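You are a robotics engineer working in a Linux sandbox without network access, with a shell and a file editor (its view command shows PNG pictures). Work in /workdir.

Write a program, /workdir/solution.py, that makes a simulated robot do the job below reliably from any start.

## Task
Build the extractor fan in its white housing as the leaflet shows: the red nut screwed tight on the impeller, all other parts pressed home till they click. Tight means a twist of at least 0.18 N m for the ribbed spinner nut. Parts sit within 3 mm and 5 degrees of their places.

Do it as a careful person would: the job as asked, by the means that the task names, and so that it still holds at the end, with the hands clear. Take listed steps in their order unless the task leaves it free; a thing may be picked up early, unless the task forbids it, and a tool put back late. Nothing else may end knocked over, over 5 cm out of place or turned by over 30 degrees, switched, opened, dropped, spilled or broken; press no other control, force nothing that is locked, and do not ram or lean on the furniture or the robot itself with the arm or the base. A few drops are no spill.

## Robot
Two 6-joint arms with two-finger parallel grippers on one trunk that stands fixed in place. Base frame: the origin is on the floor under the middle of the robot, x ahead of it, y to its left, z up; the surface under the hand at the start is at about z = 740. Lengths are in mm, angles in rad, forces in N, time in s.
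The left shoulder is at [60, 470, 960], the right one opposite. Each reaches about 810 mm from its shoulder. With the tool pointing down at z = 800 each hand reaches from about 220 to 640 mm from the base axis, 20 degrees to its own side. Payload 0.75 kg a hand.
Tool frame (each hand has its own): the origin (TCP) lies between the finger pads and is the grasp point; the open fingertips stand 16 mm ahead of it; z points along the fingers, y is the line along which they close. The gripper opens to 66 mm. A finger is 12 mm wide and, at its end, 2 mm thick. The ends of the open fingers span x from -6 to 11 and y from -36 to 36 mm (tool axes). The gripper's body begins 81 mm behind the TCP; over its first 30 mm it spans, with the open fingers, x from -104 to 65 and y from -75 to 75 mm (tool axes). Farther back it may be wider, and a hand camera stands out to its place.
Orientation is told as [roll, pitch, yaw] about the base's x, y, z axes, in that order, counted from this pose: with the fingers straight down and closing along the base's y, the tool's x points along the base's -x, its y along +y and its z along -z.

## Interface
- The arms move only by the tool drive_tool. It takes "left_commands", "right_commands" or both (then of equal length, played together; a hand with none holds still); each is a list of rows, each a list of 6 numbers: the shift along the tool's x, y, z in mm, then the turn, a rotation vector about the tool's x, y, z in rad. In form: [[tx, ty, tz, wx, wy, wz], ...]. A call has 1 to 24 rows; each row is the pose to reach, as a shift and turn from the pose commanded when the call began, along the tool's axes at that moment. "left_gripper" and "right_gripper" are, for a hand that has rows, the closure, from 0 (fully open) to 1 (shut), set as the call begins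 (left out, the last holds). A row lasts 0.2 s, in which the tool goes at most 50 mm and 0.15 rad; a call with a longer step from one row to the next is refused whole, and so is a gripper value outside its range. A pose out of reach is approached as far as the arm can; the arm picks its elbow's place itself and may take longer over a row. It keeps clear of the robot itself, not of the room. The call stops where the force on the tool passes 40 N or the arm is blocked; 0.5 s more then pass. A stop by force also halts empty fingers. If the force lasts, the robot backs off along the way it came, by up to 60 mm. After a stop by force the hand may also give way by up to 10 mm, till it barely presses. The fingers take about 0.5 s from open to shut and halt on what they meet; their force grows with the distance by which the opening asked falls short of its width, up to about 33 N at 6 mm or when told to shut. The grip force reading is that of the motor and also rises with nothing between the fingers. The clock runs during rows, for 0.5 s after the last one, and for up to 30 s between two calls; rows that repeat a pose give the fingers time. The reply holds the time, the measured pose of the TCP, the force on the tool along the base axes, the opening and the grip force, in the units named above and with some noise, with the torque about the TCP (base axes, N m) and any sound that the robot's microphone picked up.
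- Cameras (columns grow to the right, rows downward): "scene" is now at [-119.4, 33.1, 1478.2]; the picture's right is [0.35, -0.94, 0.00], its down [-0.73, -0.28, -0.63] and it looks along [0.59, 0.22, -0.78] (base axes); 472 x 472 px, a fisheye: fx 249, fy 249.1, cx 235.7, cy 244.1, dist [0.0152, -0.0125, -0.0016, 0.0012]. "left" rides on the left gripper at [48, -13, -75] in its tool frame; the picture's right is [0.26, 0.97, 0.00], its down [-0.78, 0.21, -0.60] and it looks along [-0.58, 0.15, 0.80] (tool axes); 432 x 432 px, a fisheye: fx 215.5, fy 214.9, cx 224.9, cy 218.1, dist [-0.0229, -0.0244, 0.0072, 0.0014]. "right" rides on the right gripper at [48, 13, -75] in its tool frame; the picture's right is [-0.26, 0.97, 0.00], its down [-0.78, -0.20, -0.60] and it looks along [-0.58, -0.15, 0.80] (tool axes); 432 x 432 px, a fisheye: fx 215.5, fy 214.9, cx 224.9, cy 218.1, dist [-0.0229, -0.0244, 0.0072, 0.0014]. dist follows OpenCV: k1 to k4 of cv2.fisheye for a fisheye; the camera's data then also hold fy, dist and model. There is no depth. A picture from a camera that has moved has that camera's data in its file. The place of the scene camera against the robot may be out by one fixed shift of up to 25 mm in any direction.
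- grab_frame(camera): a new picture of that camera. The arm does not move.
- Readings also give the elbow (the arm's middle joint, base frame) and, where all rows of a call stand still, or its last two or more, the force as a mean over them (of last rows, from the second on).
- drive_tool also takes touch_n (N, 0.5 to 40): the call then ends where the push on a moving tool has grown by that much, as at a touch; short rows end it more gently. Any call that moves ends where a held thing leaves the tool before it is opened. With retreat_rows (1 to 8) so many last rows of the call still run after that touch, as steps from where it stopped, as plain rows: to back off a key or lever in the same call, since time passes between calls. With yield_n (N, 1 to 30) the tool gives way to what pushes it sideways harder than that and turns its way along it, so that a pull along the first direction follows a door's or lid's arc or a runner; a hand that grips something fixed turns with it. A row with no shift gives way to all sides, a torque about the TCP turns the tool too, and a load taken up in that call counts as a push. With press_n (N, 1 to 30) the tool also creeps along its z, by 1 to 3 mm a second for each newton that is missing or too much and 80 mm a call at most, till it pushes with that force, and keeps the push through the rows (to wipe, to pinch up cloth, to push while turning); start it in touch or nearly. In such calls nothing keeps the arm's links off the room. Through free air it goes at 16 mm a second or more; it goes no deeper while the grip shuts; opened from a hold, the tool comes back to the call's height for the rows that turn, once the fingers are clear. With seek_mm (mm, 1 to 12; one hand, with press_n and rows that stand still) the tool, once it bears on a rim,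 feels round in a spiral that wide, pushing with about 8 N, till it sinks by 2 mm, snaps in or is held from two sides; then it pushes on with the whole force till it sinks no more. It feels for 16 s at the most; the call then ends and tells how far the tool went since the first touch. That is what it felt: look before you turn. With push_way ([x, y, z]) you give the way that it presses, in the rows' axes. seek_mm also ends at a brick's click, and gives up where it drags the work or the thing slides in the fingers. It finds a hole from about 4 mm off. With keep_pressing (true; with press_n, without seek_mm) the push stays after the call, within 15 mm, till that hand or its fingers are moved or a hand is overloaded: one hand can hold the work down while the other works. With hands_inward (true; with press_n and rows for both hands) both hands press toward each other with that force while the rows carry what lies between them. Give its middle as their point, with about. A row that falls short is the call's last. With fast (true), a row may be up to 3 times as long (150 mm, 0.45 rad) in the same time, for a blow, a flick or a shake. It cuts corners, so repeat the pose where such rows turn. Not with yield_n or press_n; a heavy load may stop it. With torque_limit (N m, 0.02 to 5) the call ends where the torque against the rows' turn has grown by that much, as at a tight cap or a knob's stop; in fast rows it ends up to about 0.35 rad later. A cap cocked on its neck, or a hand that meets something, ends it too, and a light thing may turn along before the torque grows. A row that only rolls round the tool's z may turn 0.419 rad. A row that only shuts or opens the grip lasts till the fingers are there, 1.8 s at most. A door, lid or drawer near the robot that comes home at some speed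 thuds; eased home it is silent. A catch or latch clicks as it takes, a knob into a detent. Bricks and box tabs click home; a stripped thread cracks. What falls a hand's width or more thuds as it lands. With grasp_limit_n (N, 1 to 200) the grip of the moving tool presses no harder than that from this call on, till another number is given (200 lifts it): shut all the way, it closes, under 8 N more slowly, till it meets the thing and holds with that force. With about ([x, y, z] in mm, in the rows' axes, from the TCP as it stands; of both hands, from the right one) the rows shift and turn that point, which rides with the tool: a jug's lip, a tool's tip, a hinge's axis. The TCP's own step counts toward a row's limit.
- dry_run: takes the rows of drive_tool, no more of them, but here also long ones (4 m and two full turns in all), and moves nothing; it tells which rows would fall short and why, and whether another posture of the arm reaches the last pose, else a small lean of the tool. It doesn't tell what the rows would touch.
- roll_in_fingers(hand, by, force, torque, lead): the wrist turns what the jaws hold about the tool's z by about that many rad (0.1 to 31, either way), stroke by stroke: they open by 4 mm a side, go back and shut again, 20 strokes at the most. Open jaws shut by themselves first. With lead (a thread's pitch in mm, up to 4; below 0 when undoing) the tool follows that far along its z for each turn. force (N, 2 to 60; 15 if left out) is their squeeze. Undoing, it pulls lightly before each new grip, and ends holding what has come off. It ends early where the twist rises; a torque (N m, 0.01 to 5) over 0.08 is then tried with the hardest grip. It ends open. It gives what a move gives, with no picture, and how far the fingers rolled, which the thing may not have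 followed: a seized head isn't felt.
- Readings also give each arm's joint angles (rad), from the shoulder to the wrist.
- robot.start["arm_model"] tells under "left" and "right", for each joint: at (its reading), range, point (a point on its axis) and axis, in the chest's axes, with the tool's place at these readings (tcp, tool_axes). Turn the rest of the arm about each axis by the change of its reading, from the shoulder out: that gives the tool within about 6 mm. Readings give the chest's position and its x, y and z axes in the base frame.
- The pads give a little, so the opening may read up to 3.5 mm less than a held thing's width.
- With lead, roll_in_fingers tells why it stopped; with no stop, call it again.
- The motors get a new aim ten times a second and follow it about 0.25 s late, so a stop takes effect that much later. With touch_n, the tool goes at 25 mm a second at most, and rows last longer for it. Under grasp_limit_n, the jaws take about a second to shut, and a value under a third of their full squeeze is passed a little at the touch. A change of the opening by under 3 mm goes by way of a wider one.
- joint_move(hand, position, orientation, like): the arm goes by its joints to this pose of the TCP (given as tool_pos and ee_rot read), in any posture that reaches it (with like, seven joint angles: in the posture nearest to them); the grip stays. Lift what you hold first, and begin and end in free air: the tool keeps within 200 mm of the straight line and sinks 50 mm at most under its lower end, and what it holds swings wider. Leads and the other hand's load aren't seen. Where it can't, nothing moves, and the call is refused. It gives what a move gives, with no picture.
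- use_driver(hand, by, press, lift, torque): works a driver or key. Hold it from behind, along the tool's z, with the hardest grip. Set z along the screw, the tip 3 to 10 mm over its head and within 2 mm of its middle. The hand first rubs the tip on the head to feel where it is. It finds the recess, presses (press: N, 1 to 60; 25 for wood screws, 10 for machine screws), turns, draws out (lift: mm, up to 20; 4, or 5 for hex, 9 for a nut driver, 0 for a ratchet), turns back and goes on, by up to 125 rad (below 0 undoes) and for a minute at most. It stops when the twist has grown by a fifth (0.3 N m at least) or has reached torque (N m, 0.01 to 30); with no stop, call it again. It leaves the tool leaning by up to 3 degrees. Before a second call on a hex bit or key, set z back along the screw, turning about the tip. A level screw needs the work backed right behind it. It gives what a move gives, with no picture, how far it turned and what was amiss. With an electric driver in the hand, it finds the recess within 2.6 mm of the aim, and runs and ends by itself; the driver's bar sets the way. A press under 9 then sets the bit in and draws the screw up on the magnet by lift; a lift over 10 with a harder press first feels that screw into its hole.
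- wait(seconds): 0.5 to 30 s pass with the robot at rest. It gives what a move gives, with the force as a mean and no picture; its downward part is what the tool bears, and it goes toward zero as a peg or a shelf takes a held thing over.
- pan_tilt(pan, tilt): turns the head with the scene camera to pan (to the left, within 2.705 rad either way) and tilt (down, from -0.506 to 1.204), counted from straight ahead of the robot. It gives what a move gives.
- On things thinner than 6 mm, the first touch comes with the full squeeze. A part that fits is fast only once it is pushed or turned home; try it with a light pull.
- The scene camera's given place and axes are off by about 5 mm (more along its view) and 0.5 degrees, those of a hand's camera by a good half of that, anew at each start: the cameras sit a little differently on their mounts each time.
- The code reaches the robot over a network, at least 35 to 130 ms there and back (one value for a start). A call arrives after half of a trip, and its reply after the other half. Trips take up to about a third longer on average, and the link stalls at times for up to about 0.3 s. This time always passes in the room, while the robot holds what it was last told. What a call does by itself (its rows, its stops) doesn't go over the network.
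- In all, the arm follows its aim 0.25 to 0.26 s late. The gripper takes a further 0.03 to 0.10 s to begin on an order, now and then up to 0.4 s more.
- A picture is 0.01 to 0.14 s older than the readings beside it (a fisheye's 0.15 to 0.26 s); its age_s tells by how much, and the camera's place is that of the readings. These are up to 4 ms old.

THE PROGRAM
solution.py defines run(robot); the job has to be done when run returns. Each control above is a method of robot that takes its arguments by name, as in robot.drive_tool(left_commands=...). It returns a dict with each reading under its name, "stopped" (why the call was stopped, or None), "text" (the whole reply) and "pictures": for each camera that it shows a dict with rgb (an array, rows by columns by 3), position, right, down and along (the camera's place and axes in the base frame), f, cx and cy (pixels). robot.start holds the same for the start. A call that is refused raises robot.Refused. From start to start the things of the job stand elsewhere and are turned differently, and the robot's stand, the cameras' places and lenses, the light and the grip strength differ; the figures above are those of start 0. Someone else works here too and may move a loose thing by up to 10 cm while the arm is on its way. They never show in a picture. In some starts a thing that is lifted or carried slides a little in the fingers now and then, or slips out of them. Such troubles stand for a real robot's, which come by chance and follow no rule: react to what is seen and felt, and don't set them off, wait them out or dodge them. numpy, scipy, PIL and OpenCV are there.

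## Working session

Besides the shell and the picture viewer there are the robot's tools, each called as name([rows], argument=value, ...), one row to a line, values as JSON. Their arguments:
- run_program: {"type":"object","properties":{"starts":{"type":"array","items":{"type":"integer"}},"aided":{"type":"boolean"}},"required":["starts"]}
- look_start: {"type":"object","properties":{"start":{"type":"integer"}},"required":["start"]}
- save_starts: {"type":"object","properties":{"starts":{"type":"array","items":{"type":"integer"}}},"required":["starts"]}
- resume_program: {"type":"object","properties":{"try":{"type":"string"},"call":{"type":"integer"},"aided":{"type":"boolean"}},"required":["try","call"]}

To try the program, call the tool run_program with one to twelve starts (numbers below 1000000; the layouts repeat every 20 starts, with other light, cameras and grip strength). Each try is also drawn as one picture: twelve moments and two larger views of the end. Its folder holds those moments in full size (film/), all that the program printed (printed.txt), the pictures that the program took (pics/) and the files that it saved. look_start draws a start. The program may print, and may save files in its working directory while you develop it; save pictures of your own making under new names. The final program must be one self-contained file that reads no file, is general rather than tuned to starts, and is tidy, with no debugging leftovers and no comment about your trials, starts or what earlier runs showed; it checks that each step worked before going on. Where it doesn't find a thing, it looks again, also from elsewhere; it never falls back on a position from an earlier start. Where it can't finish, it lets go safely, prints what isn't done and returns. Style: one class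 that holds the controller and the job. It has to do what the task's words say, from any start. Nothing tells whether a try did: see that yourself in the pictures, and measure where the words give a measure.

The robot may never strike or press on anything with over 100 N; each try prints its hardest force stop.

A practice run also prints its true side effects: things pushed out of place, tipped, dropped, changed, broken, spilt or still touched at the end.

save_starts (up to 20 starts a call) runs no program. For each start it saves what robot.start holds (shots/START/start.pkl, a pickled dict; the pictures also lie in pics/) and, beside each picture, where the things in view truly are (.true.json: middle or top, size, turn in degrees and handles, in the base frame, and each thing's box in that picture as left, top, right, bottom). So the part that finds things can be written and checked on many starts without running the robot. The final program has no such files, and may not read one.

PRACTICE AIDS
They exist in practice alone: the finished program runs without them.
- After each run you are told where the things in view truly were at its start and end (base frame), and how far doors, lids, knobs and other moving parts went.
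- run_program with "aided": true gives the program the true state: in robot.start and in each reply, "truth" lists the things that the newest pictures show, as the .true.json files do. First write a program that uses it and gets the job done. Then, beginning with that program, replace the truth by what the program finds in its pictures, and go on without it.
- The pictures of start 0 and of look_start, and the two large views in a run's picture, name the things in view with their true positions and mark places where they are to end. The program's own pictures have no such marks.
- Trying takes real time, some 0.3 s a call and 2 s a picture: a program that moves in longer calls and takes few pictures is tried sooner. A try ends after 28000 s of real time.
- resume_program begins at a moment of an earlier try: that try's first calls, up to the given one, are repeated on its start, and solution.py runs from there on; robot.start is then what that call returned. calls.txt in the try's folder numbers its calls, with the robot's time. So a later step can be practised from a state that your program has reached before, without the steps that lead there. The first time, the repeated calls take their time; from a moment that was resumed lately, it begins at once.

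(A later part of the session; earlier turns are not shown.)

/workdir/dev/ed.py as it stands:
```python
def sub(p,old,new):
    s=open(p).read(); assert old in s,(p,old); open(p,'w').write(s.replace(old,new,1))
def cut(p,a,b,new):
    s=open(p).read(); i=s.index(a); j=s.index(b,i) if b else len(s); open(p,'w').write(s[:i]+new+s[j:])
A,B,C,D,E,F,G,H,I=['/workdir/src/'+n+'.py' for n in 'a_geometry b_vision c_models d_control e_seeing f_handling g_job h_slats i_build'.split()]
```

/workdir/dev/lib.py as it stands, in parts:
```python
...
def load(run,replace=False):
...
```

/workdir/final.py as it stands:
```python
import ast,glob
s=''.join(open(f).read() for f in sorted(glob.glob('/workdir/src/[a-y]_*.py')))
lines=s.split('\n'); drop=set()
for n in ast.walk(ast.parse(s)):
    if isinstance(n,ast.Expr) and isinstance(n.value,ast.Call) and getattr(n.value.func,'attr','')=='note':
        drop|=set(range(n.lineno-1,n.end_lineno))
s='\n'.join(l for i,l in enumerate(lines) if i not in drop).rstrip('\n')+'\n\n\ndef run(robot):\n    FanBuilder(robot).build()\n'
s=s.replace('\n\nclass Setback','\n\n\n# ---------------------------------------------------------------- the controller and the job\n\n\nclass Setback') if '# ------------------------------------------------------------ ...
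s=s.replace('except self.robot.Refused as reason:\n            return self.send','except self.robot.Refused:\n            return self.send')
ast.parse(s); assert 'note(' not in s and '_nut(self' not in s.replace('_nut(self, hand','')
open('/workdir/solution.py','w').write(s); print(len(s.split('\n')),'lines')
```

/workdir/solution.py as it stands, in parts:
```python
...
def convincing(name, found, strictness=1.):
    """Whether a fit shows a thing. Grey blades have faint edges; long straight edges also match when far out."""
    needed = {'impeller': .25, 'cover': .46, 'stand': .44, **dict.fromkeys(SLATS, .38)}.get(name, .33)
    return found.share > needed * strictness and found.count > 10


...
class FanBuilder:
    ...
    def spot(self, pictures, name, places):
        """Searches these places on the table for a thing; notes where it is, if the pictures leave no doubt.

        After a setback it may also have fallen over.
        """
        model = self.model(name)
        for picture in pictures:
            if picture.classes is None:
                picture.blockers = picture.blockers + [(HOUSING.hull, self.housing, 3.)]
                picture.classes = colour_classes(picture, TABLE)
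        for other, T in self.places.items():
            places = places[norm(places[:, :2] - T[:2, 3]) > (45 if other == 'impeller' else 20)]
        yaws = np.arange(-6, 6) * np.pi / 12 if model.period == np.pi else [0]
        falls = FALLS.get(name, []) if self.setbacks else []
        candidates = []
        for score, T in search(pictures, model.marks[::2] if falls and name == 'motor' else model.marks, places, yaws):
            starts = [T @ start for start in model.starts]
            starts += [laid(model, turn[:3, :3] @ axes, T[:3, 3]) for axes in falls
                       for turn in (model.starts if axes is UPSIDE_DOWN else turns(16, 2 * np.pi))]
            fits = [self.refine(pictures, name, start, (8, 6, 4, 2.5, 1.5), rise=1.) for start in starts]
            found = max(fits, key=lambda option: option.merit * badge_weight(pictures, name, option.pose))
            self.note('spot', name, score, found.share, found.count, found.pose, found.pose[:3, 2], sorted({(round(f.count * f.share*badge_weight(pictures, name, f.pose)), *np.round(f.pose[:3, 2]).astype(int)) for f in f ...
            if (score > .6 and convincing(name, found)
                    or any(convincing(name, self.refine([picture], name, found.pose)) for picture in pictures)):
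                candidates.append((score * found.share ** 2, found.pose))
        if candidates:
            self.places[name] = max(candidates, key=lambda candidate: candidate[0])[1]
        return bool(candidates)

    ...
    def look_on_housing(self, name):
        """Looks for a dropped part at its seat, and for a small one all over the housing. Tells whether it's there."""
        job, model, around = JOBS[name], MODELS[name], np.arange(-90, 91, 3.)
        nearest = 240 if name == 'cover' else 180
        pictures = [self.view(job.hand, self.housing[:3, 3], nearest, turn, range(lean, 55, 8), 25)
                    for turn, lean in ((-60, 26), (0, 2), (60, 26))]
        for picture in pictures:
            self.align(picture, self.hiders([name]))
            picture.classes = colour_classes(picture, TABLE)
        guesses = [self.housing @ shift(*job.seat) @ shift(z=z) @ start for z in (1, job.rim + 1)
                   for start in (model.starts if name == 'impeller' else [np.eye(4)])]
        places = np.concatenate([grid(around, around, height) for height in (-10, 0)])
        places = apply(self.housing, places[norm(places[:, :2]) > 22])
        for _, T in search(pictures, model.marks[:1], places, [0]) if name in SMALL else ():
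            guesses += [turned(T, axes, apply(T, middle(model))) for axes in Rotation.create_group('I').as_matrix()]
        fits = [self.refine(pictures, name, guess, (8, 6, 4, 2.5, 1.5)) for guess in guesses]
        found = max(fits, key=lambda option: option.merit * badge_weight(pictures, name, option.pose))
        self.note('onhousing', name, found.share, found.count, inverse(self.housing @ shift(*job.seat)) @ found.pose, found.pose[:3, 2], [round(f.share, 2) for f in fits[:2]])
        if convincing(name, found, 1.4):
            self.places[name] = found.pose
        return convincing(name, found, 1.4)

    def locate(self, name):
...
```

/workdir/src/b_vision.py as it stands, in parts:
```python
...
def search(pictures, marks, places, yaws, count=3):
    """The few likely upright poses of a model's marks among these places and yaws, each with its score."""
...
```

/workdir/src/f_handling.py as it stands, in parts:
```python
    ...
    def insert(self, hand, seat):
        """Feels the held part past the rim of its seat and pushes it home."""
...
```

```bash
cd /workdir; for s in 128 129 130 131; do echo == $s; grep -E "NEG|DROP|onhousing|Setback|RESULT|NUT|!!|gripped|truth" runs/084_start$s/log.txt | sed -n '/NEG capacitor/,$p' | grep -v "Setback induced" | cut -d' ' -f2- | tr -s ' ' | cut -c1-125 | head -48; done; grep -h -B1 "NEG" runs/084*/log.txt | grep onhousing | cut -d' ' -f4-6 | tr '\n' ';'
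```

```text
== 128
c305 NEG capacitor False
c318 gripped capacitor 16.50
 truth capacitor 348 3 752 y-35 t0
c346 gripped capacitor 16.50
 truth capacitor 581 73 835 y6 t2
 truth capacitor 581 73 836 y6 t2
c357 DROP capacitor False [-0.61 -0.22 14.38]
 truth capacitor 587 72 822 y9 t45
c369 onhousing capacitor 0.47 61 T[ -1.4 0.7 8.6 -63.5 12.3 -155.8] [ 0.7 -0.06 0.71] [0.2, 0.18]
c383 gripped capacitor 16.50
 truth capacitor 403 201 752 y17 t0
c426 gripped capacitor 16.50
 truth capacitor 579 71 835 y38 t1
 truth capacitor 579 70 835 y38 t1
 c448 !! heard: snap
c463 RESULT capacitor 2
 c464 !! BUMP left [ 1.3 -0.5 3.8]
 truth capacitor 579 72 818 y38 t0
c476 gripped timer 14.90
 truth timer 582 -72 839 y-90 t0
c489 DROP timer False [-0.39 -0.62 10.9 ]
 truth timer 580 -71 826 y-90 t3
c501 onhousing timer 0.61 115 T[-0.3 -0.6 8.6 -3.2 2.1 0.4] [0.04 0.06 1. ] [0.61, 0.6]
c515 gripped timer 14.90
 truth timer 582 -72 836 y-90 t1
 c535 !! heard: snap
c550 RESULT timer 3
 truth timer 580 -72 818 y-89 t0
c562 gripped switch 30.40
 truth switch 346 1 752 y-4 t0
c588 gripped switch 27.10
 truth switch 510 -1 835 y-91 t1
c602 DROP switch False [ 1.1 -0.45 14.67]
 truth switch 506 2 825 y-91 t14
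c613 onhousing switch 0.46 85 T[-0.1 1.4 7.1 -5.4 -9.5 1.2] [-0.17 0.09 0.98] [0.24, 0.46]
c644 onhousing switch 0.45 84 T[-1.4 1.1 7. -5.9 -5.7 1.4] [-0.1 0.1 0.99] [0.27, 0.45]
c674 Setback the switch was not found
c686 gripped cover 35.60
 truth cover 583 0 853 y-90 t3; switch 503 1 823 y-91 t23
 truth cover 583 0 854 y-90 t3
c697 DROP cover False [-1.5 -1.62 22.51]
 truth cover 580 0 828 y-90 t0
c709 onhousing cover 0.62 487 T[ 0.1 0.2 2.5 -0.1 -0.1 -0.3] [-0. 0. 1.] [0.61, 0.62]
c739 Setback the cover was not found
c748 onhousing cover 0.63 497 T[-0. 0.2 2.5 -0.1 -0.1 -0.3] [-0. 0. 1.] [0.6, 0.63]
c772 Setback the cover was not found
== 129
c303 NEG capacitor False
 c304 !! BUMP left [-1. -0.7 5.5]
c315 gripped capacitor 16.50
 truth capacitor 348 -3 752 y0 t0
c343 gripped capacitor 16.50
 truth capacitor 581 70 838 y41 t1
 truth capacitor 581 71 838 y41 t1
c357 DROP capacitor True [-0.23 -0.45 12.34]
 truth capacitor 576 72 820 y91 t107
c369 onhousing capacitor 0.41 45 T[-13.2 1.7 16.3 133.5 21.9 94.1] [ 0.94 -0.05 -0.32] [0.14, 0.09]
c399 Setback the capacitor was not found
c411 gripped timer 14.80
 truth timer 583 -73 839 y-90 t0
 truth timer 583 -72 839 y-90 t0
c423 DROP timer False [ 0.51 0.09 18.19]
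 truth timer 581 -80 821 y-90 t68
c435 onhousing timer 0.32 50 T[ 3.5 0.6 20.1 130.6 -32.1 2.7] [-0.13 -0.7 -0.7 ] [0.17, 0.16]
c465 Setback the timer was not found
c483 gripped switch 26.70
 truth switch 511 1 840 y-89 t0; timer 548 -66 819 y0 t86
c495 DROP switch False [-0.9 0.62 16.37]
 truth switch 511 -1 820 y178 t91
c506 onhousing switch 0.47 58 T[ -0.1 -2. 20. -4.2 -170.8 7.3] [-0.16 -0.08 -0.98] [0.32, 0.28]
 truth switch 511 0 820 y-180 t90
c520 gripped switch 29.80
 c521 !! stopped in row 2 (right hand): the force on the tool passed its limit at 40 N (the readings are from after the stop)
c521 Setback the right arm was stopped on its way
 c530 !! stopped in row 2 (right hand): the held thing left the tool; the commanded pose is now the measured one
 truth switch 405 -205 752 y173 t0
c555 gripped cover 35.60
 truth cover 581 0 855 y-89 t0
c570 DROP cover False [-0.22 0.39 25.43]
 truth cover 580 0 828 y-90 t0
c584 onhousing cover 0.66 523 T[-0.3 -0.1 2.3 -0.1 0. -0.3] [0. 0. 1.] [0.65, 0.66]
 c595 !! heard: snap
c599 RESULT cover 2
== 130
c323 NEG capacitor False
c336 gripped capacitor 16.50
 truth capacitor 353 4 752 y-22 t0
c361 gripped capacitor 16.50
 truth capacitor 580 72 838 y19 t0
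c379 DROP capacitor True [ 0.35 -0.45 11.59]
 truth capacitor 549 72 818 y168 t180
c391 onhousing capacitor 0.55 60 T[ -30.9 0.3 24.9 -179.5 -0.4 -2.4] [ 0.03 0.01 -1. ] [0.09, 0.13]
c406 gripped capacitor 16.60
 truth capacitor 410 201 749 y73 t90
c446 gripped capacitor 16.50
 truth capacitor 409 201 752 y17 t0
c487 gripped capacitor 16.50
 truth capacitor 581 71 839 y37 t0
 truth capacitor 581 71 838 y37 t0
 c509 !! heard: snap
c526 RESULT capacitor 2
 truth capacitor 579 72 818 y37 t0
c540 gripped timer 14.80
 truth timer 581 -74 834 y-90 t1
 truth timer 581 -74 835 y-90 t1
c553 DROP timer False [ 0.85 -0.99 13.87]
 c556 !! BUMP right [0.7 0.9 4.1]
 truth timer 579 -71 826 y-91 t7
c565 onhousing timer 0.59 120 T[-0.2 -0.5 8.5 -6.6 -3.3 -1. ] [-0.06 0.12 0.99] [0.32, 0.59]
c579 gripped timer 15.00
 truth timer 581 -73 836 y-90 t5
 c600 !! heard: snap
c616 RESULT timer 3
 truth timer 580 -72 819 y-90 t1
c628 gripped switch 26.80
 truth switch 510 -1 837 y-91 t1
 truth switch 510 -1 838 y-91 t1
c645 DROP switch True [ 0.11 -0.02 12.02]
 truth switch 263 48 749 y-90 t90
c656 onhousing switch 0.33 60 T[ -4.6 -3.2 7.1 -10.3 6. -1.8] [0.11 0.18 0.98] [0.34, 0.33]
 c688 !! BUMP left [ -2.7 1.8 -11.5]
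 c691 !! BUMP left [-2.6 -0.1 -6.1]
 c694 !! BUMP left [-21. -15.6 -8.2]
 c695 !! BUMP left [-6.1 -3.9 -4.8]
 c696 !! BUMP left [ -0.4 1.3 -10.3]
 c696 !! stopped in row 2 (right hand): the force on the tool passed its limit at 40 N (the readings are from after the stop)
 c697 !! BUMP left [-1.5 0.8 -5.7]
 c702 !! BUMP left [ 1.8 -1.3 13. ]
 c709 !! BUMP left [ 0.9 3.2 -7.1]
 c712 !! stopped (right hand): the force on the tool passed its limit at 46 N (the readings are from after the stop) (hand on
 c713 !! BUMP left [-1.2 -5.5 12.4]
c752 gripped switch 26.80
== 131
c307 NEG capacitor False
c319 gripped capacitor 16.50
 truth capacitor 349 2 752 y-83 t0
c346 gripped capacitor 16.50
 truth capacitor 581 72 835 y-43 t0
 truth capacitor 582 72 835 y-43 t0
c360 DROP capacitor True [-0.03 0.25 10.75]
 truth capacitor 586 71 824 y-45 t31
c372 onhousing capacitor 0.40 61 T[ 0.2 0.9 6.8 -45.8 12.3 -167.1] [ 0.51 -0.1 0.85] [0.21, 0.15]
c402 Setback the capacitor was not found
c419 gripped timer 15.10
 truth timer 350 2 752 y-8 t0
c445 gripped timer 14.80
 truth timer 580 -73 835 y-91 t1
c457 DROP timer False [ 0.26 -0.3 14.42]
 truth timer 580 -72 826 y-91 t1
c469 onhousing timer 0.58 111 T[-0.2 -0.3 8.1 -1.1 1. -0.6] [0.02 0.02 1. ] [0.57, 0.58]
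c484 gripped timer 15.10
 truth timer 582 -73 835 y-90 t2
 truth timer 583 -72 835 y-90 t2
 c506 !! heard: snap
c522 RESULT timer 2
 truth timer 580 -72 818 y-91 t0
c535 gripped switch 27.00
 truth switch 510 -1 833 y-90 t0
c547 DROP switch False [ 0.33 -0.49 14.95]
 truth switch 505 2 825 y-92 t17
c558 onhousing switch 0.41 73 T[-3.9 1.9 6.1 -2.5 -2.1 1.9] [-0.04 0.04 1. ] [0.39, 0.41]
c597 Setback the switch was not found
c609 gripped cover 35.70
 truth cover 580 0 853 y-90 t1
c627 DROP cover True [ 0.08 0.16 16.03]
 truth capacitor 587 71 823 y-43 t40; cover 581 0 829 y-90 t1
c639 onhousing cover 0.64 512 T[ 0.4 0.2 3.3 1. 0.6 -0.3] [ 0.01 -0.02 1. ] [0.64, 0.53]
c669 Setback the cover was not found
c678 onhousing cover 0.66 526 T[ 0.3 0.1 3.4 0.9 0.7 -0.2] [ 0.01 -0.02 1. ] [0.66, 0.53]
 c687 !! heard: snap
c691 RESULT cover 3
impeller 0.22 151;nut 0.09 6;capacitor 0.42 34;impeller 0.21 150;nut 0.14 9;capacitor 0.35 22;impeller 0.17 114;nut 0.07 6;capacitor 0.34 27;impeller 0.25 170;nut 0.10 7;capacitor 0.29 26;
```

```bash
cd /workdir; grep -E "c6[6-9][0-9] |c7[01][0-9] " runs/084_start130/log.txt | grep -E " go |BUMP|stopped|picture" | cut -d' ' -f2- | tr -s ' ' | cut -c1-110 | head -50; grep -h "onhousing \(nut\|impeller\|motor\)" runs/084*/log.txt | cut -d' ' -f4-6 | tr '\n' ';'; echo; grep -h "spot motor" runs/0[5-7]*/log.txt | grep -v "\[-\?0\. *-\?0\. *1\.\]" | awk '$6>.33{print $5,$6,$7}' | tr '\n' ';'
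```

```text
c662 picture 117 right
c662 go right 46.57 0.00 T[ 380. -255. 980. -7.4 -169.8 -0.6]
c665 picture 118 right
c665 go right 142.32 0.00 T[ 380. -105. 980. -7.4 -169.8 -0.6]
c668 picture 119 right
c668 go right 140.75 0.00 T[ 380. -180. 1020. -36.8 166.2 3.2]
c671 picture 120 right
c671 go right 172.54 0.00 T[ 380. -255. 1020. -79. 151.7 6.9]
c674 picture 121 right
c674 go left 31.92 0.00 T[263.8 128.8 828.9 141.9 89.1 -25. ]
c677 picture 122 left
c677 go left 33.03 0.00 T[226.2 61.9 829. 95.4 147.6 -4.2]
c680 picture 123 left
c680 go left 30.53 0.00 T[169.2 51.4 828.9 21.9 158.6 -3.9]
c683 picture 124 left
c683 go left 35.00 0.00 T[400. 330. 980. 29.5 167.5 -2.6]
c684 go right 35.51 0.00 T[ 268.2 47.6 829.1 -0.2 -165. -0. ]
c687 picture 125 right
 c688 !! BUMP left [ -2.7 1.8 -11.5]
c690 picture 126 right
 c691 !! BUMP left [-2.6 -0.1 -6.1]
c693 picture 127 right
 c694 !! BUMP left [-21. -15.6 -8.2]
 c695 !! BUMP left [-6.1 -3.9 -4.8]
 c696 !! BUMP left [ -0.4 1.3 -10.3]
 c696 !! stopped in row 2 (right hand): the force on the tool passed its limit at 40 N (the readings are from 
 c697 !! BUMP left [-1.5 0.8 -5.7]
c697 go left 20.55 84.52 T[400. 330. 980. 29.5 167.5 -2.6]
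c701 go right 34.64 0.00 T[ 265.2 49.6 828.2 -1.4 -165. -0.2]
 c702 !! BUMP left [ 1.8 -1.3 13. ]
c705 picture 128 right
c708 picture 129 right
 c709 !! BUMP left [ 0.9 3.2 -7.1]
c711 picture 130 right
 c712 !! stopped (right hand): the force on the tool passed its limit at 46 N (the readings are from after the
 c713 !! BUMP left [-1.2 -5.5 12.4]
c713 go left 17.25 99.11 T[400. 330. 980. 29.5 167.5 -2.6]
c717 go right 34.73 0.00 T[ 265.7 49.6 828.3 -0.5 -165. -0.1]
motor 0.63 195;impeller 0.22 151;impeller 0.60 373;nut 0.09 6;nut 0.58 40;motor 0.53 164;impeller 0.21 150;impeller 0.52 342;nut 0.14 9;nut 0.69 51;motor 0.63 192;impeller 0.17 114;impeller 0.60 388;nut 0.07 6;nut 0.69 57;motor 0.71 220;impeller 0.25 170;impeller 0.64 410;nut 0.10 7;nut 0.71 55;
0.27 0.39 94;0.26 0.67 157;0.22 0.49 82;0.44 0.66 98;0.72 0.67 170;0.29 0.57 131;0.48 0.71 122;0.30 0.45 108;0.36 0.68 101;0.30 0.62 143;0.51 0.75 128;0.21 0.52 119;0.71 0.54 97;0.59 0.60 126;0.35 0.69 101;0.59 0.63 129;0.42 0.66 155;0.28 0.60 147;0.28 0.60 105;0.47 0.68 136;0.36 0.34 28;0.42 0.53 143;0.30 0.59 92;0.45 0.65 172;0.52 0.62 153;0.60 0.72 173;0.40 0.66 149;0.32 0.73 191;0.65 0.77 163;0.76 0.50 111;0.79 0.68 106;0.77 0.65 130;0.71 0.74 184;0.36 0.68 165;0.83 0.57 91;1.00 0.66 165;0.38 0.73 127;0.80 0.70 165;0.63 0.52 241;0.96 0.58 284;0.82 0.68 122;0.60 0.62 208;0.88 0.59 287;0.68 0.35 12;0.28 0.55 95;0.79 0.43 89;0.58 0.46 181;0.96 0.49 240;0.79 0.74 142;0.59 0.63 228;0.58 0.62 155;1.00 0.64 163;0.83 0.35 18;0.76 0.34 19;0.31 0.64 169;0.46 0.66 110;0.59 0.68 167;0.29 0.67 157;0.51 0.62 157;0.33 0.69 161;0.41 0.72 164;0.53 0.64 159;0.51 0.64 161;0.43 0.54 108;0.29 0.51 122;0.60 0.71 134;0.76 0.74 153;0.50 0.69 122;0.50 0.60 143;0.35 0.67 149;0.79 0.62 132;0.71 0.37 21;0.50 0.35 15;0.58 0.46 221;0.90 0.61 318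;
```

```bash
cd /workdir; grep -E "c712 !!|c696 !! st" runs/084_start130/log.txt | cut -c1-320; cat > dev/x.py <<'EOF'
from ed import *
sub(E, """        if convincing(name, found, 1.4):
            self.places[name] = found.pose
        return convincing(name, found, 1.4)
""", """        seen = convincing(name, found, 1.2) and found.merit > 17
        if seen:
            self.places[name] = found.pose
        return seen
""")
sub(E, """            if (score > .6 and convincing(name, found)
""", """            if name == 'motor' and found.count < 40:
                continue
            if (score > .6 and convincing(name, found)
""")
EOF
cd dev && python3 x.py; cd ..; python3 final.py && python3 dev/lint.py && awk 'length>120{print FNR": "$0}' solution.py; python3 -c "import solution" && cp solution.py bak/final_085.py
```

```text
   c696 !! stopped in row 2 (right hand): the force on the tool passed its limit at 40 N (the readings are from after the stop) (hand on the other arm); the commanded pose is now the measured one
   c712 !! stopped (right hand): the force on the tool passed its limit at 46 N (the readings are from after the stop) (hand on the other arm); the commanded pose is now the measured one
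2234 lines
unused top []
unused meth ['__init__']
unknown self set()
unused fields []
```

run_program(starts=[216,217,218,219,220,221,226,231])

```text
start 216: the program ran to its end; ended at 1551 s after 1121 calls; force stops 1, the hardest at 40 N; side effects: none; picture: runs/085_start216/film.png
truly, at the start (base frame, mm): fan impeller middle [549.0, 174.0, 753.0], turned -85.0 degrees; fan motor middle [407.0, 135.0, 776.0], turned -89.0 degrees; ribbed spinner nut middle [418.0, -344.0, 748.0], turned -65.0 degrees; capacitor middle [538.0, -406.0, 752.0], turned -96.0 degrees; timer module middle [589.0, -439.0, 752.0], turned -75.0 degrees; switch module middle [714.0, -298.0, 752.0], turned -85.0 degrees; fan cover middle [569.0, -244.0, 761.0], turned -79.0 degrees; grille slat middle [442.0, 305.0, 760.0], turned -69.0 degrees; grille slat middle [468.0, 315.0, 760.0], turned -69.0 degrees; grille slat middle [494.0, 325.0, 760.0], turned -69.0 degrees; grille slat middle [520.0, 336.0, 760.0], turned -69.0 degrees; grille slat middle [547.0, 346.0, 760.0], turned -69.0 degrees; slat stand middle [494.0, 325.0, 748.0], turned -69.0 degrees
truly, at the end (base frame, mm): fan impeller middle [581.0, 1.0, 801.0], turned -162.0 degrees; ribbed spinner nut middle [580.0, 0.0, 822.0], turned -177.0 degrees; timer module middle [580.0, -72.0, 818.0], turned -89.0 degrees; fan cover middle [580.0, 0.0, 827.0], turned -90.0 degrees; grille slat middle [618.0, 0.0, 846.0], turned -90.0 degrees; grille slat middle [599.0, 0.0, 846.0], turned -90.0 degrees; grille slat middle [580.0, 0.0, 846.0], turned -90.0 degrees; grille slat middle [561.0, 0.0, 846.0], turned -90.0 degrees; grille slat middle [542.0, 0.0, 846.0], turned -90.0 degrees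; slat stand middle [494.0, 325.0, 748.0], turned -70.0 degrees
Trying again: the motor slipped out of the fingers.
The fan is built.

start 217: the program ran to its end; ended at 1449 s after 990 calls; force stops 1, the hardest at 40 N; side effects: none; picture: runs/085_start217/film.png
truly, at the start (base frame, mm): fan impeller middle [642.0, 200.0, 753.0], turned -86.0 degrees; fan motor middle [475.0, 155.0, 776.0], turned -70.0 degrees; ribbed spinner nut middle [381.0, -398.0, 748.0], turned -59.0 degrees; timer module middle [644.0, -399.0, 752.0], turned -119.0 degrees; switch module middle [768.0, -288.0, 752.0], turned -94.0 degrees; fan cover middle [522.0, -216.0, 761.0], turned -82.0 degrees; grille slat middle [446.0, 374.0, 760.0], turned -78.0 degrees; grille slat middle [473.0, 380.0, 760.0], turned -78.0 degrees; grille slat middle [500.0, 386.0, 760.0], turned -78.0 degrees; grille slat middle [528.0, 392.0, 760.0], turned -78.0 degrees; grille slat middle [555.0, 397.0, 760.0], turned -78.0 degrees; slat stand middle [500.0, 386.0, 748.0], turned -78.0 degrees
truly, at the end (base frame, mm): fan impeller middle [581.0, 0.0, 801.0], turned -164.0 degrees; ribbed spinner nut middle [580.0, 0.0, 822.0], turned -112.0 degrees; timer module middle [580.0, -72.0, 819.0], turned -90.0 degrees; fan cover middle [580.0, 0.0, 827.0], turned -90.0 degrees; grille slat middle [618.0, 0.0, 846.0], turned -90.0 degrees; grille slat middle [599.0, 0.0, 846.0], turned -90.0 degrees; grille slat middle [580.0, 0.0, 846.0], turned -90.0 degrees; grille slat middle [561.0, 0.0, 846.0], turned -90.0 degrees; grille slat middle [542.0, 0.0, 846.0], turned -90.0 degrees; slat stand middle [499.0, 386.0, 748.0], turned -78.0 degrees
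The fan is built.

start 218: the program ran to its end; ended at 1600 s after 1148 calls; force stops 2, the hardest at 40 N; side effects: none; picture: runs/085_start218/film.png
truly, at the start (base frame, mm): fan impeller middle [595.0, 174.0, 753.0], turned -84.0 degrees; fan motor middle [404.0, 64.0, 776.0], turned -59.0 degrees; ribbed spinner nut middle [533.0, -398.0, 748.0], turned -124.0 degrees; capacitor middle [594.0, -372.0, 752.0], turned -76.0 degrees; timer module middle [681.0, -268.0, 752.0], turned -94.0 degrees; switch module middle [767.0, -304.0, 752.0], turned -67.0 degrees; fan cover middle [456.0, -220.0, 761.0], turned -77.0 degrees; grille slat middle [417.0, 378.0, 760.0], turned -109.0 degrees; grille slat middle [444.0, 369.0, 760.0], turned -109.0 degrees; grille slat middle [470.0, 360.0, 760.0], turned -109.0 degrees; grille slat middle [497.0, 351.0, 760.0], turned -109.0 degrees; grille slat middle [523.0, 341.0, 760.0], turned -109.0 degrees; slat stand middle [470.0, 360.0, 748.0], turned -109.0 degrees
truly, at the end (base frame, mm): fan impeller middle [580.0, -1.0, 801.0], turned 75.0 degrees; ribbed spinner nut middle [580.0, 0.0, 822.0], turned -180.0 degrees; timer module middle [580.0, -72.0, 819.0], turned -90.0 degrees; fan cover middle [580.0, 0.0, 827.0], turned -90.0 degrees; grille slat middle [618.0, 0.0, 846.0], turned -90.0 degrees; grille slat middle [599.0, 0.0, 846.0], turned -90.0 degrees; grille slat middle [580.0, 0.0, 846.0], turned -90.0 degrees; grille slat middle [561.0, 0.0, 846.0], turned -90.0 degrees; grille slat middle [542.0, 0.0, 846.0], turned -90.0 degrees; slat stand middle [470.0, 360.0, 748.0], turned -109.0 degrees
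The fan is built.

start 219: the program ran to its end; ended at 1524 s after 1076 calls; force stops 2, the hardest at 40 N; side effects: none; picture: runs/085_start219/film.png
truly, at the start (base frame, mm): fan impeller middle [595.0, 170.0, 753.0], turned -96.0 degrees; fan motor middle [481.0, 210.0, 776.0], turned -63.0 degrees; ribbed spinner nut middle [467.0, -380.0, 748.0], turned -117.0 degrees; capacitor middle [586.0, -398.0, 752.0], turned -53.0 degrees; timer module middle [640.0, -327.0, 752.0], turned -93.0 degrees; switch module middle [759.0, -362.0, 752.0], turned -100.0 degrees; fan cover middle [451.0, -218.0, 761.0], turned -54.0 degrees; grille slat middle [512.0, 376.0, 760.0], turned -114.0 degrees; grille slat middle [538.0, 364.0, 760.0], turned -114.0 degrees; grille slat middle [564.0, 353.0, 760.0], turned -114.0 degrees; grille slat middle [589.0, 342.0, 760.0], turned -114.0 degrees; grille slat middle [615.0, 330.0, 760.0], turned -114.0 degrees
truly, at the end (base frame, mm): fan impeller middle [581.0, 0.0, 801.0], turned -158.0 degrees; ribbed spinner nut middle [580.0, 0.0, 822.0], turned 158.0 degrees; timer module middle [580.0, -72.0, 818.0], turned -90.0 degrees; fan cover middle [580.0, 0.0, 827.0], turned -90.0 degrees; grille slat middle [618.0, 0.0, 846.0], turned -90.0 degrees; grille slat middle [599.0, 0.0, 846.0], turned 90.0 degrees; grille slat middle [580.0, 0.0, 846.0], turned 90.0 degrees; grille slat middle [561.0, 0.0, 846.0], turned 90.0 degrees; grille slat middle [542.0, 0.0, 846.0], turned 90.0 degrees; slat stand middle [563.0, 354.0, 748.0], turned -114.0 degrees
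The fan is built.

start 220: the program ran to its end; ended at 1496 s after 1123 calls; force stops 2, the hardest at 40 N; side effects: none; picture: runs/085_start220/film.png
truly, at the start (base frame, mm): fan impeller middle [629.0, 204.0, 753.0], turned -88.0 degrees; fan motor middle [433.0, 157.0, 776.0], turned -91.0 degrees; capacitor middle [575.0, -363.0, 752.0], turned -86.0 degrees; timer module middle [680.0, -317.0, 752.0], turned -70.0 degrees; switch module middle [716.0, -268.0, 752.0], turned -90.0 degrees; fan cover middle [512.0, -214.0, 761.0], turned -116.0 degrees; grille slat middle [503.0, 326.0, 760.0], turned -85.0 degrees; grille slat middle [531.0, 329.0, 760.0], turned -85.0 degrees; grille slat middle [558.0, 331.0, 760.0], turned -85.0 degrees; grille slat middle [586.0, 333.0, 760.0], turned -85.0 degrees; grille slat middle [614.0, 335.0, 760.0], turned -85.0 degrees; slat stand middle [558.0, 331.0, 748.0], turned -85.0 degrees
truly, at the end (base frame, mm): fan impeller middle [581.0, 1.0, 801.0], turned -177.0 degrees; fan motor middle [580.0, 0.0, 786.0], turned -138.0 degrees; ribbed spinner nut middle [580.0, 0.0, 822.0], turned -125.0 degrees; timer module middle [580.0, -72.0, 819.0], turned -90.0 degrees; fan cover middle [580.0, 0.0, 827.0], turned -90.0 degrees; grille slat middle [618.0, 0.0, 846.0], turned -90.0 degrees; grille slat middle [599.0, 0.0, 846.0], turned -90.0 degrees; grille slat middle [580.0, 0.0, 846.0], turned -90.0 degrees; grille slat middle [561.0, 0.0, 846.0], turned -90.0 degrees; grille slat middle [542.0, 0.0, 846.0], turned -90.0 degrees; slat stand middle [558.0, 331.0, 748.0], turned -86.0 degrees
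The fan is built.

start 221: the program ran to its end; ended at 1448 s after 977 calls; force stops 0; side effects: none; picture: runs/085_start221/film.png
truly, at the start (base frame, mm): fan impeller middle [639.0, 191.0, 753.0], turned -70.0 degrees; fan motor middle [539.0, 215.0, 776.0], turned -96.0 degrees; timer module middle [642.0, -398.0, 752.0], turned -55.0 degrees; switch module middle [712.0, -400.0, 752.0], turned -75.0 degrees; fan cover middle [529.0, -256.0, 761.0], turned -95.0 degrees; grille slat middle [536.0, 336.0, 760.0], turned -63.0 degrees; grille slat middle [561.0, 349.0, 760.0], turned -63.0 degrees; grille slat middle [586.0, 361.0, 760.0], turned -63.0 degrees; grille slat middle [610.0, 374.0, 760.0], turned -63.0 degrees; grille slat middle [635.0, 387.0, 760.0], turned -63.0 degrees; slat stand middle [586.0, 361.0, 748.0], turned -63.0 degrees
truly, at the end (base frame, mm): fan impeller middle [581.0, 1.0, 801.0], turned -152.0 degrees; fan motor middle [580.0, 0.0, 786.0], turned 180.0 degrees; ribbed spinner nut middle [580.0, 0.0, 822.0], turned 151.0 degrees; timer module middle [580.0, -72.0, 819.0], turned -89.0 degrees; fan cover middle [580.0, 0.0, 827.0], turned -90.0 degrees; grille slat middle [618.0, 0.0, 846.0], turned -90.0 degrees; grille slat middle [599.0, 0.0, 846.0], turned -90.0 degrees; grille slat middle [580.0, 0.0, 846.0], turned -90.0 degrees; grille slat middle [561.0, 0.0, 846.0], turned -90.0 degrees; grille slat middle [542.0, 0.0, 846.0], turned -90.0 degrees; slat stand middle [587.0, 361.0, 748.0], turned -64.0 degrees
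The fan is built.

start 226: the program ran to its end; ended at 1567 s after 1065 calls; force stops 0; side effects: none; picture: runs/085_start226/film.png
truly, at the start (base frame, mm): fan impeller middle [619.0, 243.0, 753.0], turned -87.0 degrees; fan motor middle [397.0, 55.0, 776.0], turned -114.0 degrees; ribbed spinner nut middle [400.0, -266.0, 748.0], turned -53.0 degrees; capacitor middle [556.0, -420.0, 752.0], turned -97.0 degrees; timer module middle [670.0, -276.0, 752.0], turned -83.0 degrees; switch module middle [603.0, -441.0, 752.0], turned -114.0 degrees; fan cover middle [535.0, -256.0, 761.0], turned -89.0 degrees; grille slat middle [543.0, 369.0, 760.0], turned -80.0 degrees; grille slat middle [571.0, 374.0, 760.0], turned -80.0 degrees; grille slat middle [599.0, 379.0, 760.0], turned -80.0 degrees; grille slat middle [626.0, 384.0, 760.0], turned -80.0 degrees; grille slat middle [654.0, 389.0, 760.0], turned -80.0 degrees; slat stand middle [599.0, 379.0, 748.0], turned -80.0 degrees
truly, at the end (base frame, mm): fan impeller middle [581.0, -1.0, 801.0], turned 147.0 degrees; ribbed spinner nut middle [580.0, 0.0, 822.0], turned -114.0 degrees; timer module middle [580.0, -72.0, 818.0], turned -90.0 degrees; fan cover middle [580.0, 0.0, 827.0], turned -90.0 degrees; grille slat middle [618.0, 0.0, 846.0], turned -90.0 degrees; grille slat middle [599.0, 0.0, 846.0], turned -90.0 degrees; grille slat middle [580.0, 0.0, 846.0], turned -90.0 degrees; grille slat middle [561.0, 0.0, 846.0], turned -90.0 degrees; grille slat middle [542.0, 0.0, 846.0], turned -90.0 degrees; slat stand middle [599.0, 379.0, 748.0], turned -80.0 degrees
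The fan is built.

start 231: the program ran to its end; ended at 1642 s after 1141 calls; force stops 1, the hardest at 40 N; side effects: none; picture: runs/085_start231/film.png
truly, at the start (base frame, mm): fan impeller middle [616.0, 178.0, 753.0], turned -109.0 degrees; fan motor middle [415.0, 152.0, 776.0], turned -114.0 degrees; ribbed spinner nut middle [414.0, -353.0, 748.0], turned -85.0 degrees; capacitor middle [550.0, -361.0, 752.0], turned -108.0 degrees; timer module middle [746.0, -309.0, 752.0], turned -121.0 degrees; switch module middle [678.0, -299.0, 752.0], turned -101.0 degrees; fan cover middle [513.0, -229.0, 761.0], turned -90.0 degrees; grille slat middle [397.0, 332.0, 760.0], turned -93.0 degrees; grille slat middle [425.0, 331.0, 760.0], turned -93.0 degrees; grille slat middle [453.0, 329.0, 760.0], turned -93.0 degrees; grille slat middle [481.0, 328.0, 760.0], turned -93.0 degrees; grille slat middle [509.0, 326.0, 760.0], turned -93.0 degrees; slat stand middle [453.0, 329.0, 748.0], turned -93.0 degrees
truly, at the end (base frame, mm): fan impeller middle [581.0, 0.0, 801.0], turned -158.0 degrees; ribbed spinner nut middle [580.0, 0.0, 822.0], turned 175.0 degrees; timer module middle [580.0, -72.0, 819.0], turned -89.0 degrees; fan cover middle [580.0, 0.0, 827.0], turned -90.0 degrees; grille slat middle [618.0, 0.0, 846.0], turned -90.0 degrees; grille slat middle [599.0, 0.0, 846.0], turned -90.0 degrees; grille slat middle [580.0, 0.0, 846.0], turned -90.0 degrees; grille slat middle [561.0, 0.0, 846.0], turned -90.0 degrees; grille slat middle [542.0, 0.0, 846.0], turned -90.0 degrees; slat stand middle [452.0, 329.0, 748.0], turned -93.0 degrees
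The fan is built.
```

```bash
cd /workdir; cat > dev/t.py <<'EOF'
import pickle,numpy as np,sys
sys.path.insert(0,'/workdir/dev')
d=pickle.load(open('/workdir/runs/084_start130/dump.pkl','rb'))
for i in list(range(673,689))+[695,696,697,698,699,700,701]:
    k,kw,r=d['replies'][i]
    if k in('wait','grab_frame'): continue
    print(i+1,k,[(a,len(b)) for a,b in kw.items() if 'commands' in a],r['left_tool_pos'],r['left_joint angles'],r['left_elbow'],'R',r['right_tool_pos'],r['stopped'])
print(d['replies'][683][2]['text'][:900])
EOF
python3 dev/t.py; python3 - <<'EOF'
import cv2,glob,numpy as np
ims=[cv2.imread(f)[600:1000] for f in sorted(glob.glob('/workdir/runs/085_*/film.png'))]
ims=[cv2.imread(sorted(glob.glob(d+'/film/*.png'))[-1]) for d in sorted(glob.glob('/workdir/runs/085_*'))]
print(ims[0].shape)
h,w=ims[0].shape[:2]
ims=[cv2.resize(i[int(h*.05):int(h*.5),int(w*.15):int(w*.85)],(480,308),interpolation=cv2.INTER_CUBIC) for i in ims]
cv2.imwrite('/workdir/v/a.png',np.vstack([np.hstack(ims[:4]),np.hstack(ims[4:])]))
EOF
```

```text
675 drive_tool [('left_commands', 9)] [268.5, 129.7, 831.3] [0.855, 0.325, 0.0, 2.009, 0.51, 0.745, -1.546] [159.9, 354.6, 1225.1] R [382.9, -253.7, 1021.1] None
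678 drive_tool [('left_commands', 15)] [226.5, 62.2, 829.3] [1.178, 0.447, 0.0, 1.754, 0.012, 0.867, 0.014] [130.0, 301.2, 1205.0] R [382.8, -253.8, 1021.6] None
681 drive_tool [('left_commands', 14)] [218.6, 63.8, 830.6] [1.236, 0.429, 0.0, 1.784, -0.108, 0.85, 0.375] [119.0, 300.9, 1208.1] R [382.7, -253.8, 1022.2] None
684 drive_tool [('left_commands', 20)] [442.3, 44.4, 902.8] [0.845, 1.11, 0.0, 0.255, -0.016, 1.862, -0.433] [256.0, 249.1, 1040.0] R [382.5, -254.1, 1022.8] None
685 drive_tool [('right_commands', 15)] [442.6, 44.9, 901.4] [0.843, 1.126, 0.0, 0.227, -0.017, 1.876, -0.433] [256.9, 248.9, 1035.9] R [370.7, -66.8, 941.7] None
688 drive_tool [('right_commands', 16)] [440.0, 46.7, 889.9] [0.845, 1.148, 0.0, 0.22, -0.017, 1.888, -0.442] [258.2, 247.0, 1028.0] R [389.6, -62.8, 921.0] None
696 drive_tool [('right_commands', 2)] [409.6, 28.5, 859.5] [0.904, 1.196, 0.0, 0.237, -0.009, 1.885, -0.499] [246.0, 234.1, 1015.0] R [378.3, -93.6, 878.0] stopped in row 2 (right hand): the force on the tool passed its limit at 40 N (the readings are from after the stop) (hand on the other arm); the commanded pose is now the measured one
697 drive_tool [('right_commands', 5)] [408.1, 29.3, 853.8] [0.906, 1.182, 0.0, 0.284, -0.009, 1.862, -0.499] [244.9, 234.0, 1018.9] R [378.7, -91.2, 948.9] None
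698 drive_tool [('left_commands', 18)] [408.2, 27.7, 864.1] [0.906, 1.178, 0.0, 0.257, -0.007, 1.88, -0.501] [245.1, 234.0, 1020.2] R [379.2, -91.0, 950.2] None
699 drive_tool [('left_commands', 16)] [409.1, 25.3, 871.2] [0.908, 1.176, 0.0, 0.232, -0.007, 1.887, -0.501] [245.1, 234.0, 1020.2] R [379.3, -90.9, 950.6] None
700 drive_tool [('left_commands', 24)] [404.7, 24.5, 856.2] [0.916, 1.189, 0.0, 0.26, -0.01, 1.869, -0.508] [243.0, 232.0, 1017.0] R [379.3, -90.8, 950.8] None
701 drive_tool [('left_commands', 3)] [431.4, 42.4, 865.7] [0.859, 1.168, 0.0, 0.271, -0.009, 1.857, -0.454] [255.9, 243.9, 1023.0] R [379.6, -90.8, 951.6] None
702 drive_tool [('right_commands', 9)] [433.2, 41.1, 878.7] [0.857, 1.161, 0.0, 0.237, -0.009, 1.874, -0.454] [255.0, 244.1, 1024.8] R [365.4, -62.6, 936.1] None
time: 1103.3
left_tool_pos: [442.3, 44.4, 902.8]
left_ee_rot: [-0.021, 0.082, -1.274]
left_force: [-4.8, 4.7, 0.7]
left_moment: [-0.17, -0.05, 0.02]
left_grip_width: 65.8
left_finger_force: 0.2
left_joint angles: [0.845, 1.11, 0.0, 0.255, -0.016, 1.862, -0.433]
left_elbow: [256.0, 249.1, 1040.0]
left hand out of reach, approached as far as the arm can: row 14 (row 14: the arm is stretched; short by 10.0 mm and 0.017 rad)
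right_tool_pos: [382.5, -254.1, 1022.8]
right_ee_rot: [-0.033, -0.19, 1.033]
right_force: [2.8, 0.9, -0.3]
right_moment: [-0.02, 0.03, 0.02]
right_grip_width: 65.8
right_finger_force: 0.2
right_joint angles: [0.56, -0.016, 0.0, 1.728, 0.059, 1.246, -0.483]
right_elbow: [106.0, -441.1, 1261.0]
left joints allow a turn about the tool's z of: [2.618, -3.491]
chest position: [0.2, 0.0, 960.0]
chest axes: [[1.0, 0.0, 0.0], [0.0, 1.0, 0.0], [0.0, 0.0, 1.0]]
head pan, tilt: [-0
(400, 640, 3)
```

View /workdir/v/a.png

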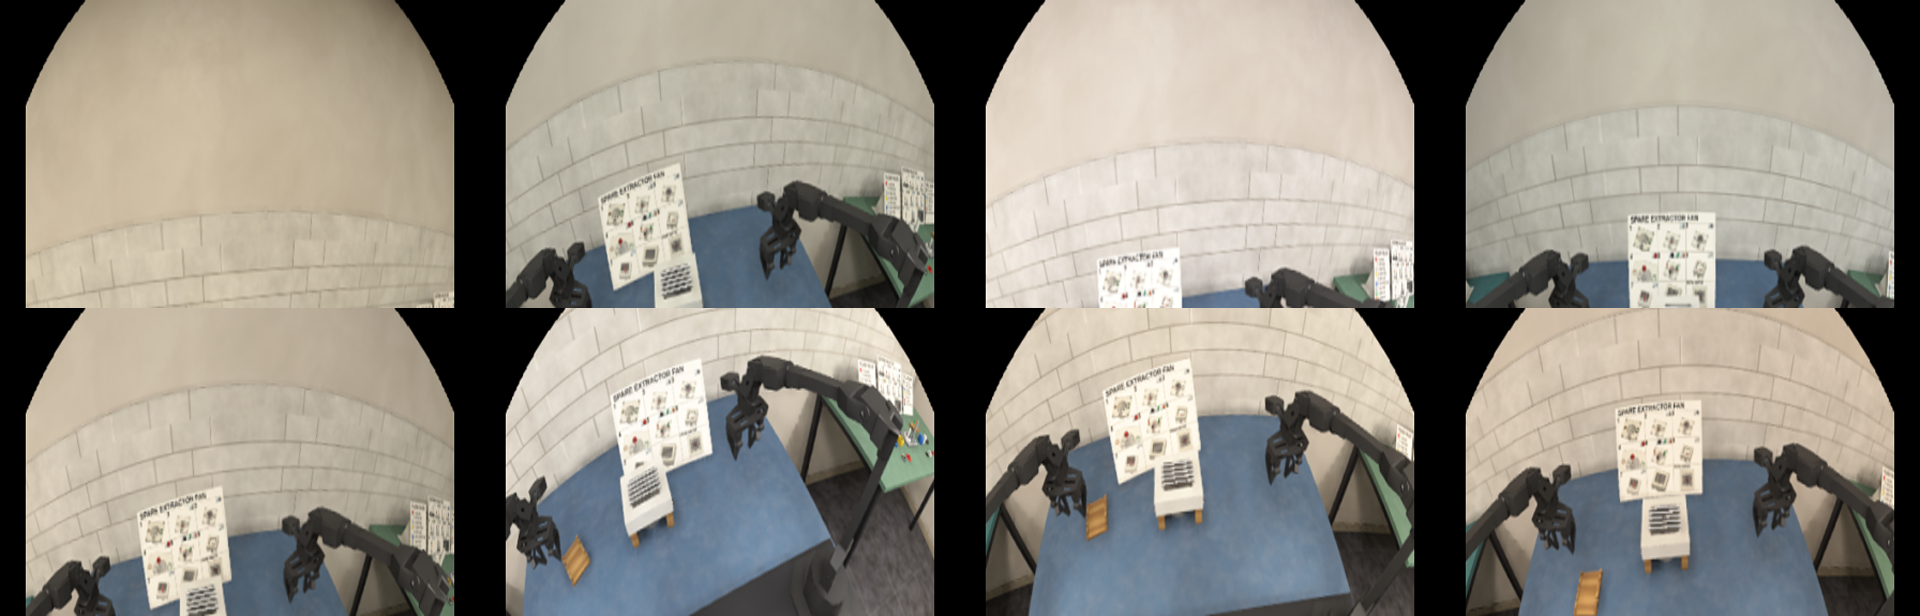

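```bash
cd /workdir; python3 - <<'EOF'
import pickle,glob,re,collections
d=pickle.load(open('/workdir/runs/084_start130/dump.pkl','rb'))
for i in (677,680): print([l for l in d['replies'][i][2]['text'].split('\n') if 'reach' in l or 'short' in l or 'itself' in l])
for f in sorted(glob.glob('runs/07[3-9]*/dump.pkl')+glob.glob('runs/08*/dump.pkl')):
    try: d=pickle.load(open(f,'rb'))
    except Exception: continue
    L=[(i+1,k,l[:150]) for i,(k,kw,r) in enumerate(d['replies']) for l in r['text'].split('\n') if re.search('reach|short',l)]
    if L: print(f,len(d['replies']),len(L)); [print('   ',x) for x in L[:3]]
EOF
```

```text
[]
["left hand out of reach, approached as far as the arm can: row 5 (row 5: the arm would meet the robot's body; short by 5.0 mm and 0.07 rad)"]
runs/084_start130/dump.pkl 888 31
    (681, 'drive_tool', "left hand out of reach, approached as far as the arm can: row 5 (row 5: the arm would meet the robot's body; short by 5.0 mm and 0.07 rad)")
    (684, 'drive_tool', 'left hand out of reach, approached as far as the arm can: row 14 (row 14: the arm is stretched; short by 10.0 mm and 0.017 rad)')
    (685, 'drive_tool', 'right hand out of reach, approached as far as the arm can: row 9 (row 9: the arm would meet the other arm; short by 28.0 mm and 0.07 rad)')
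```

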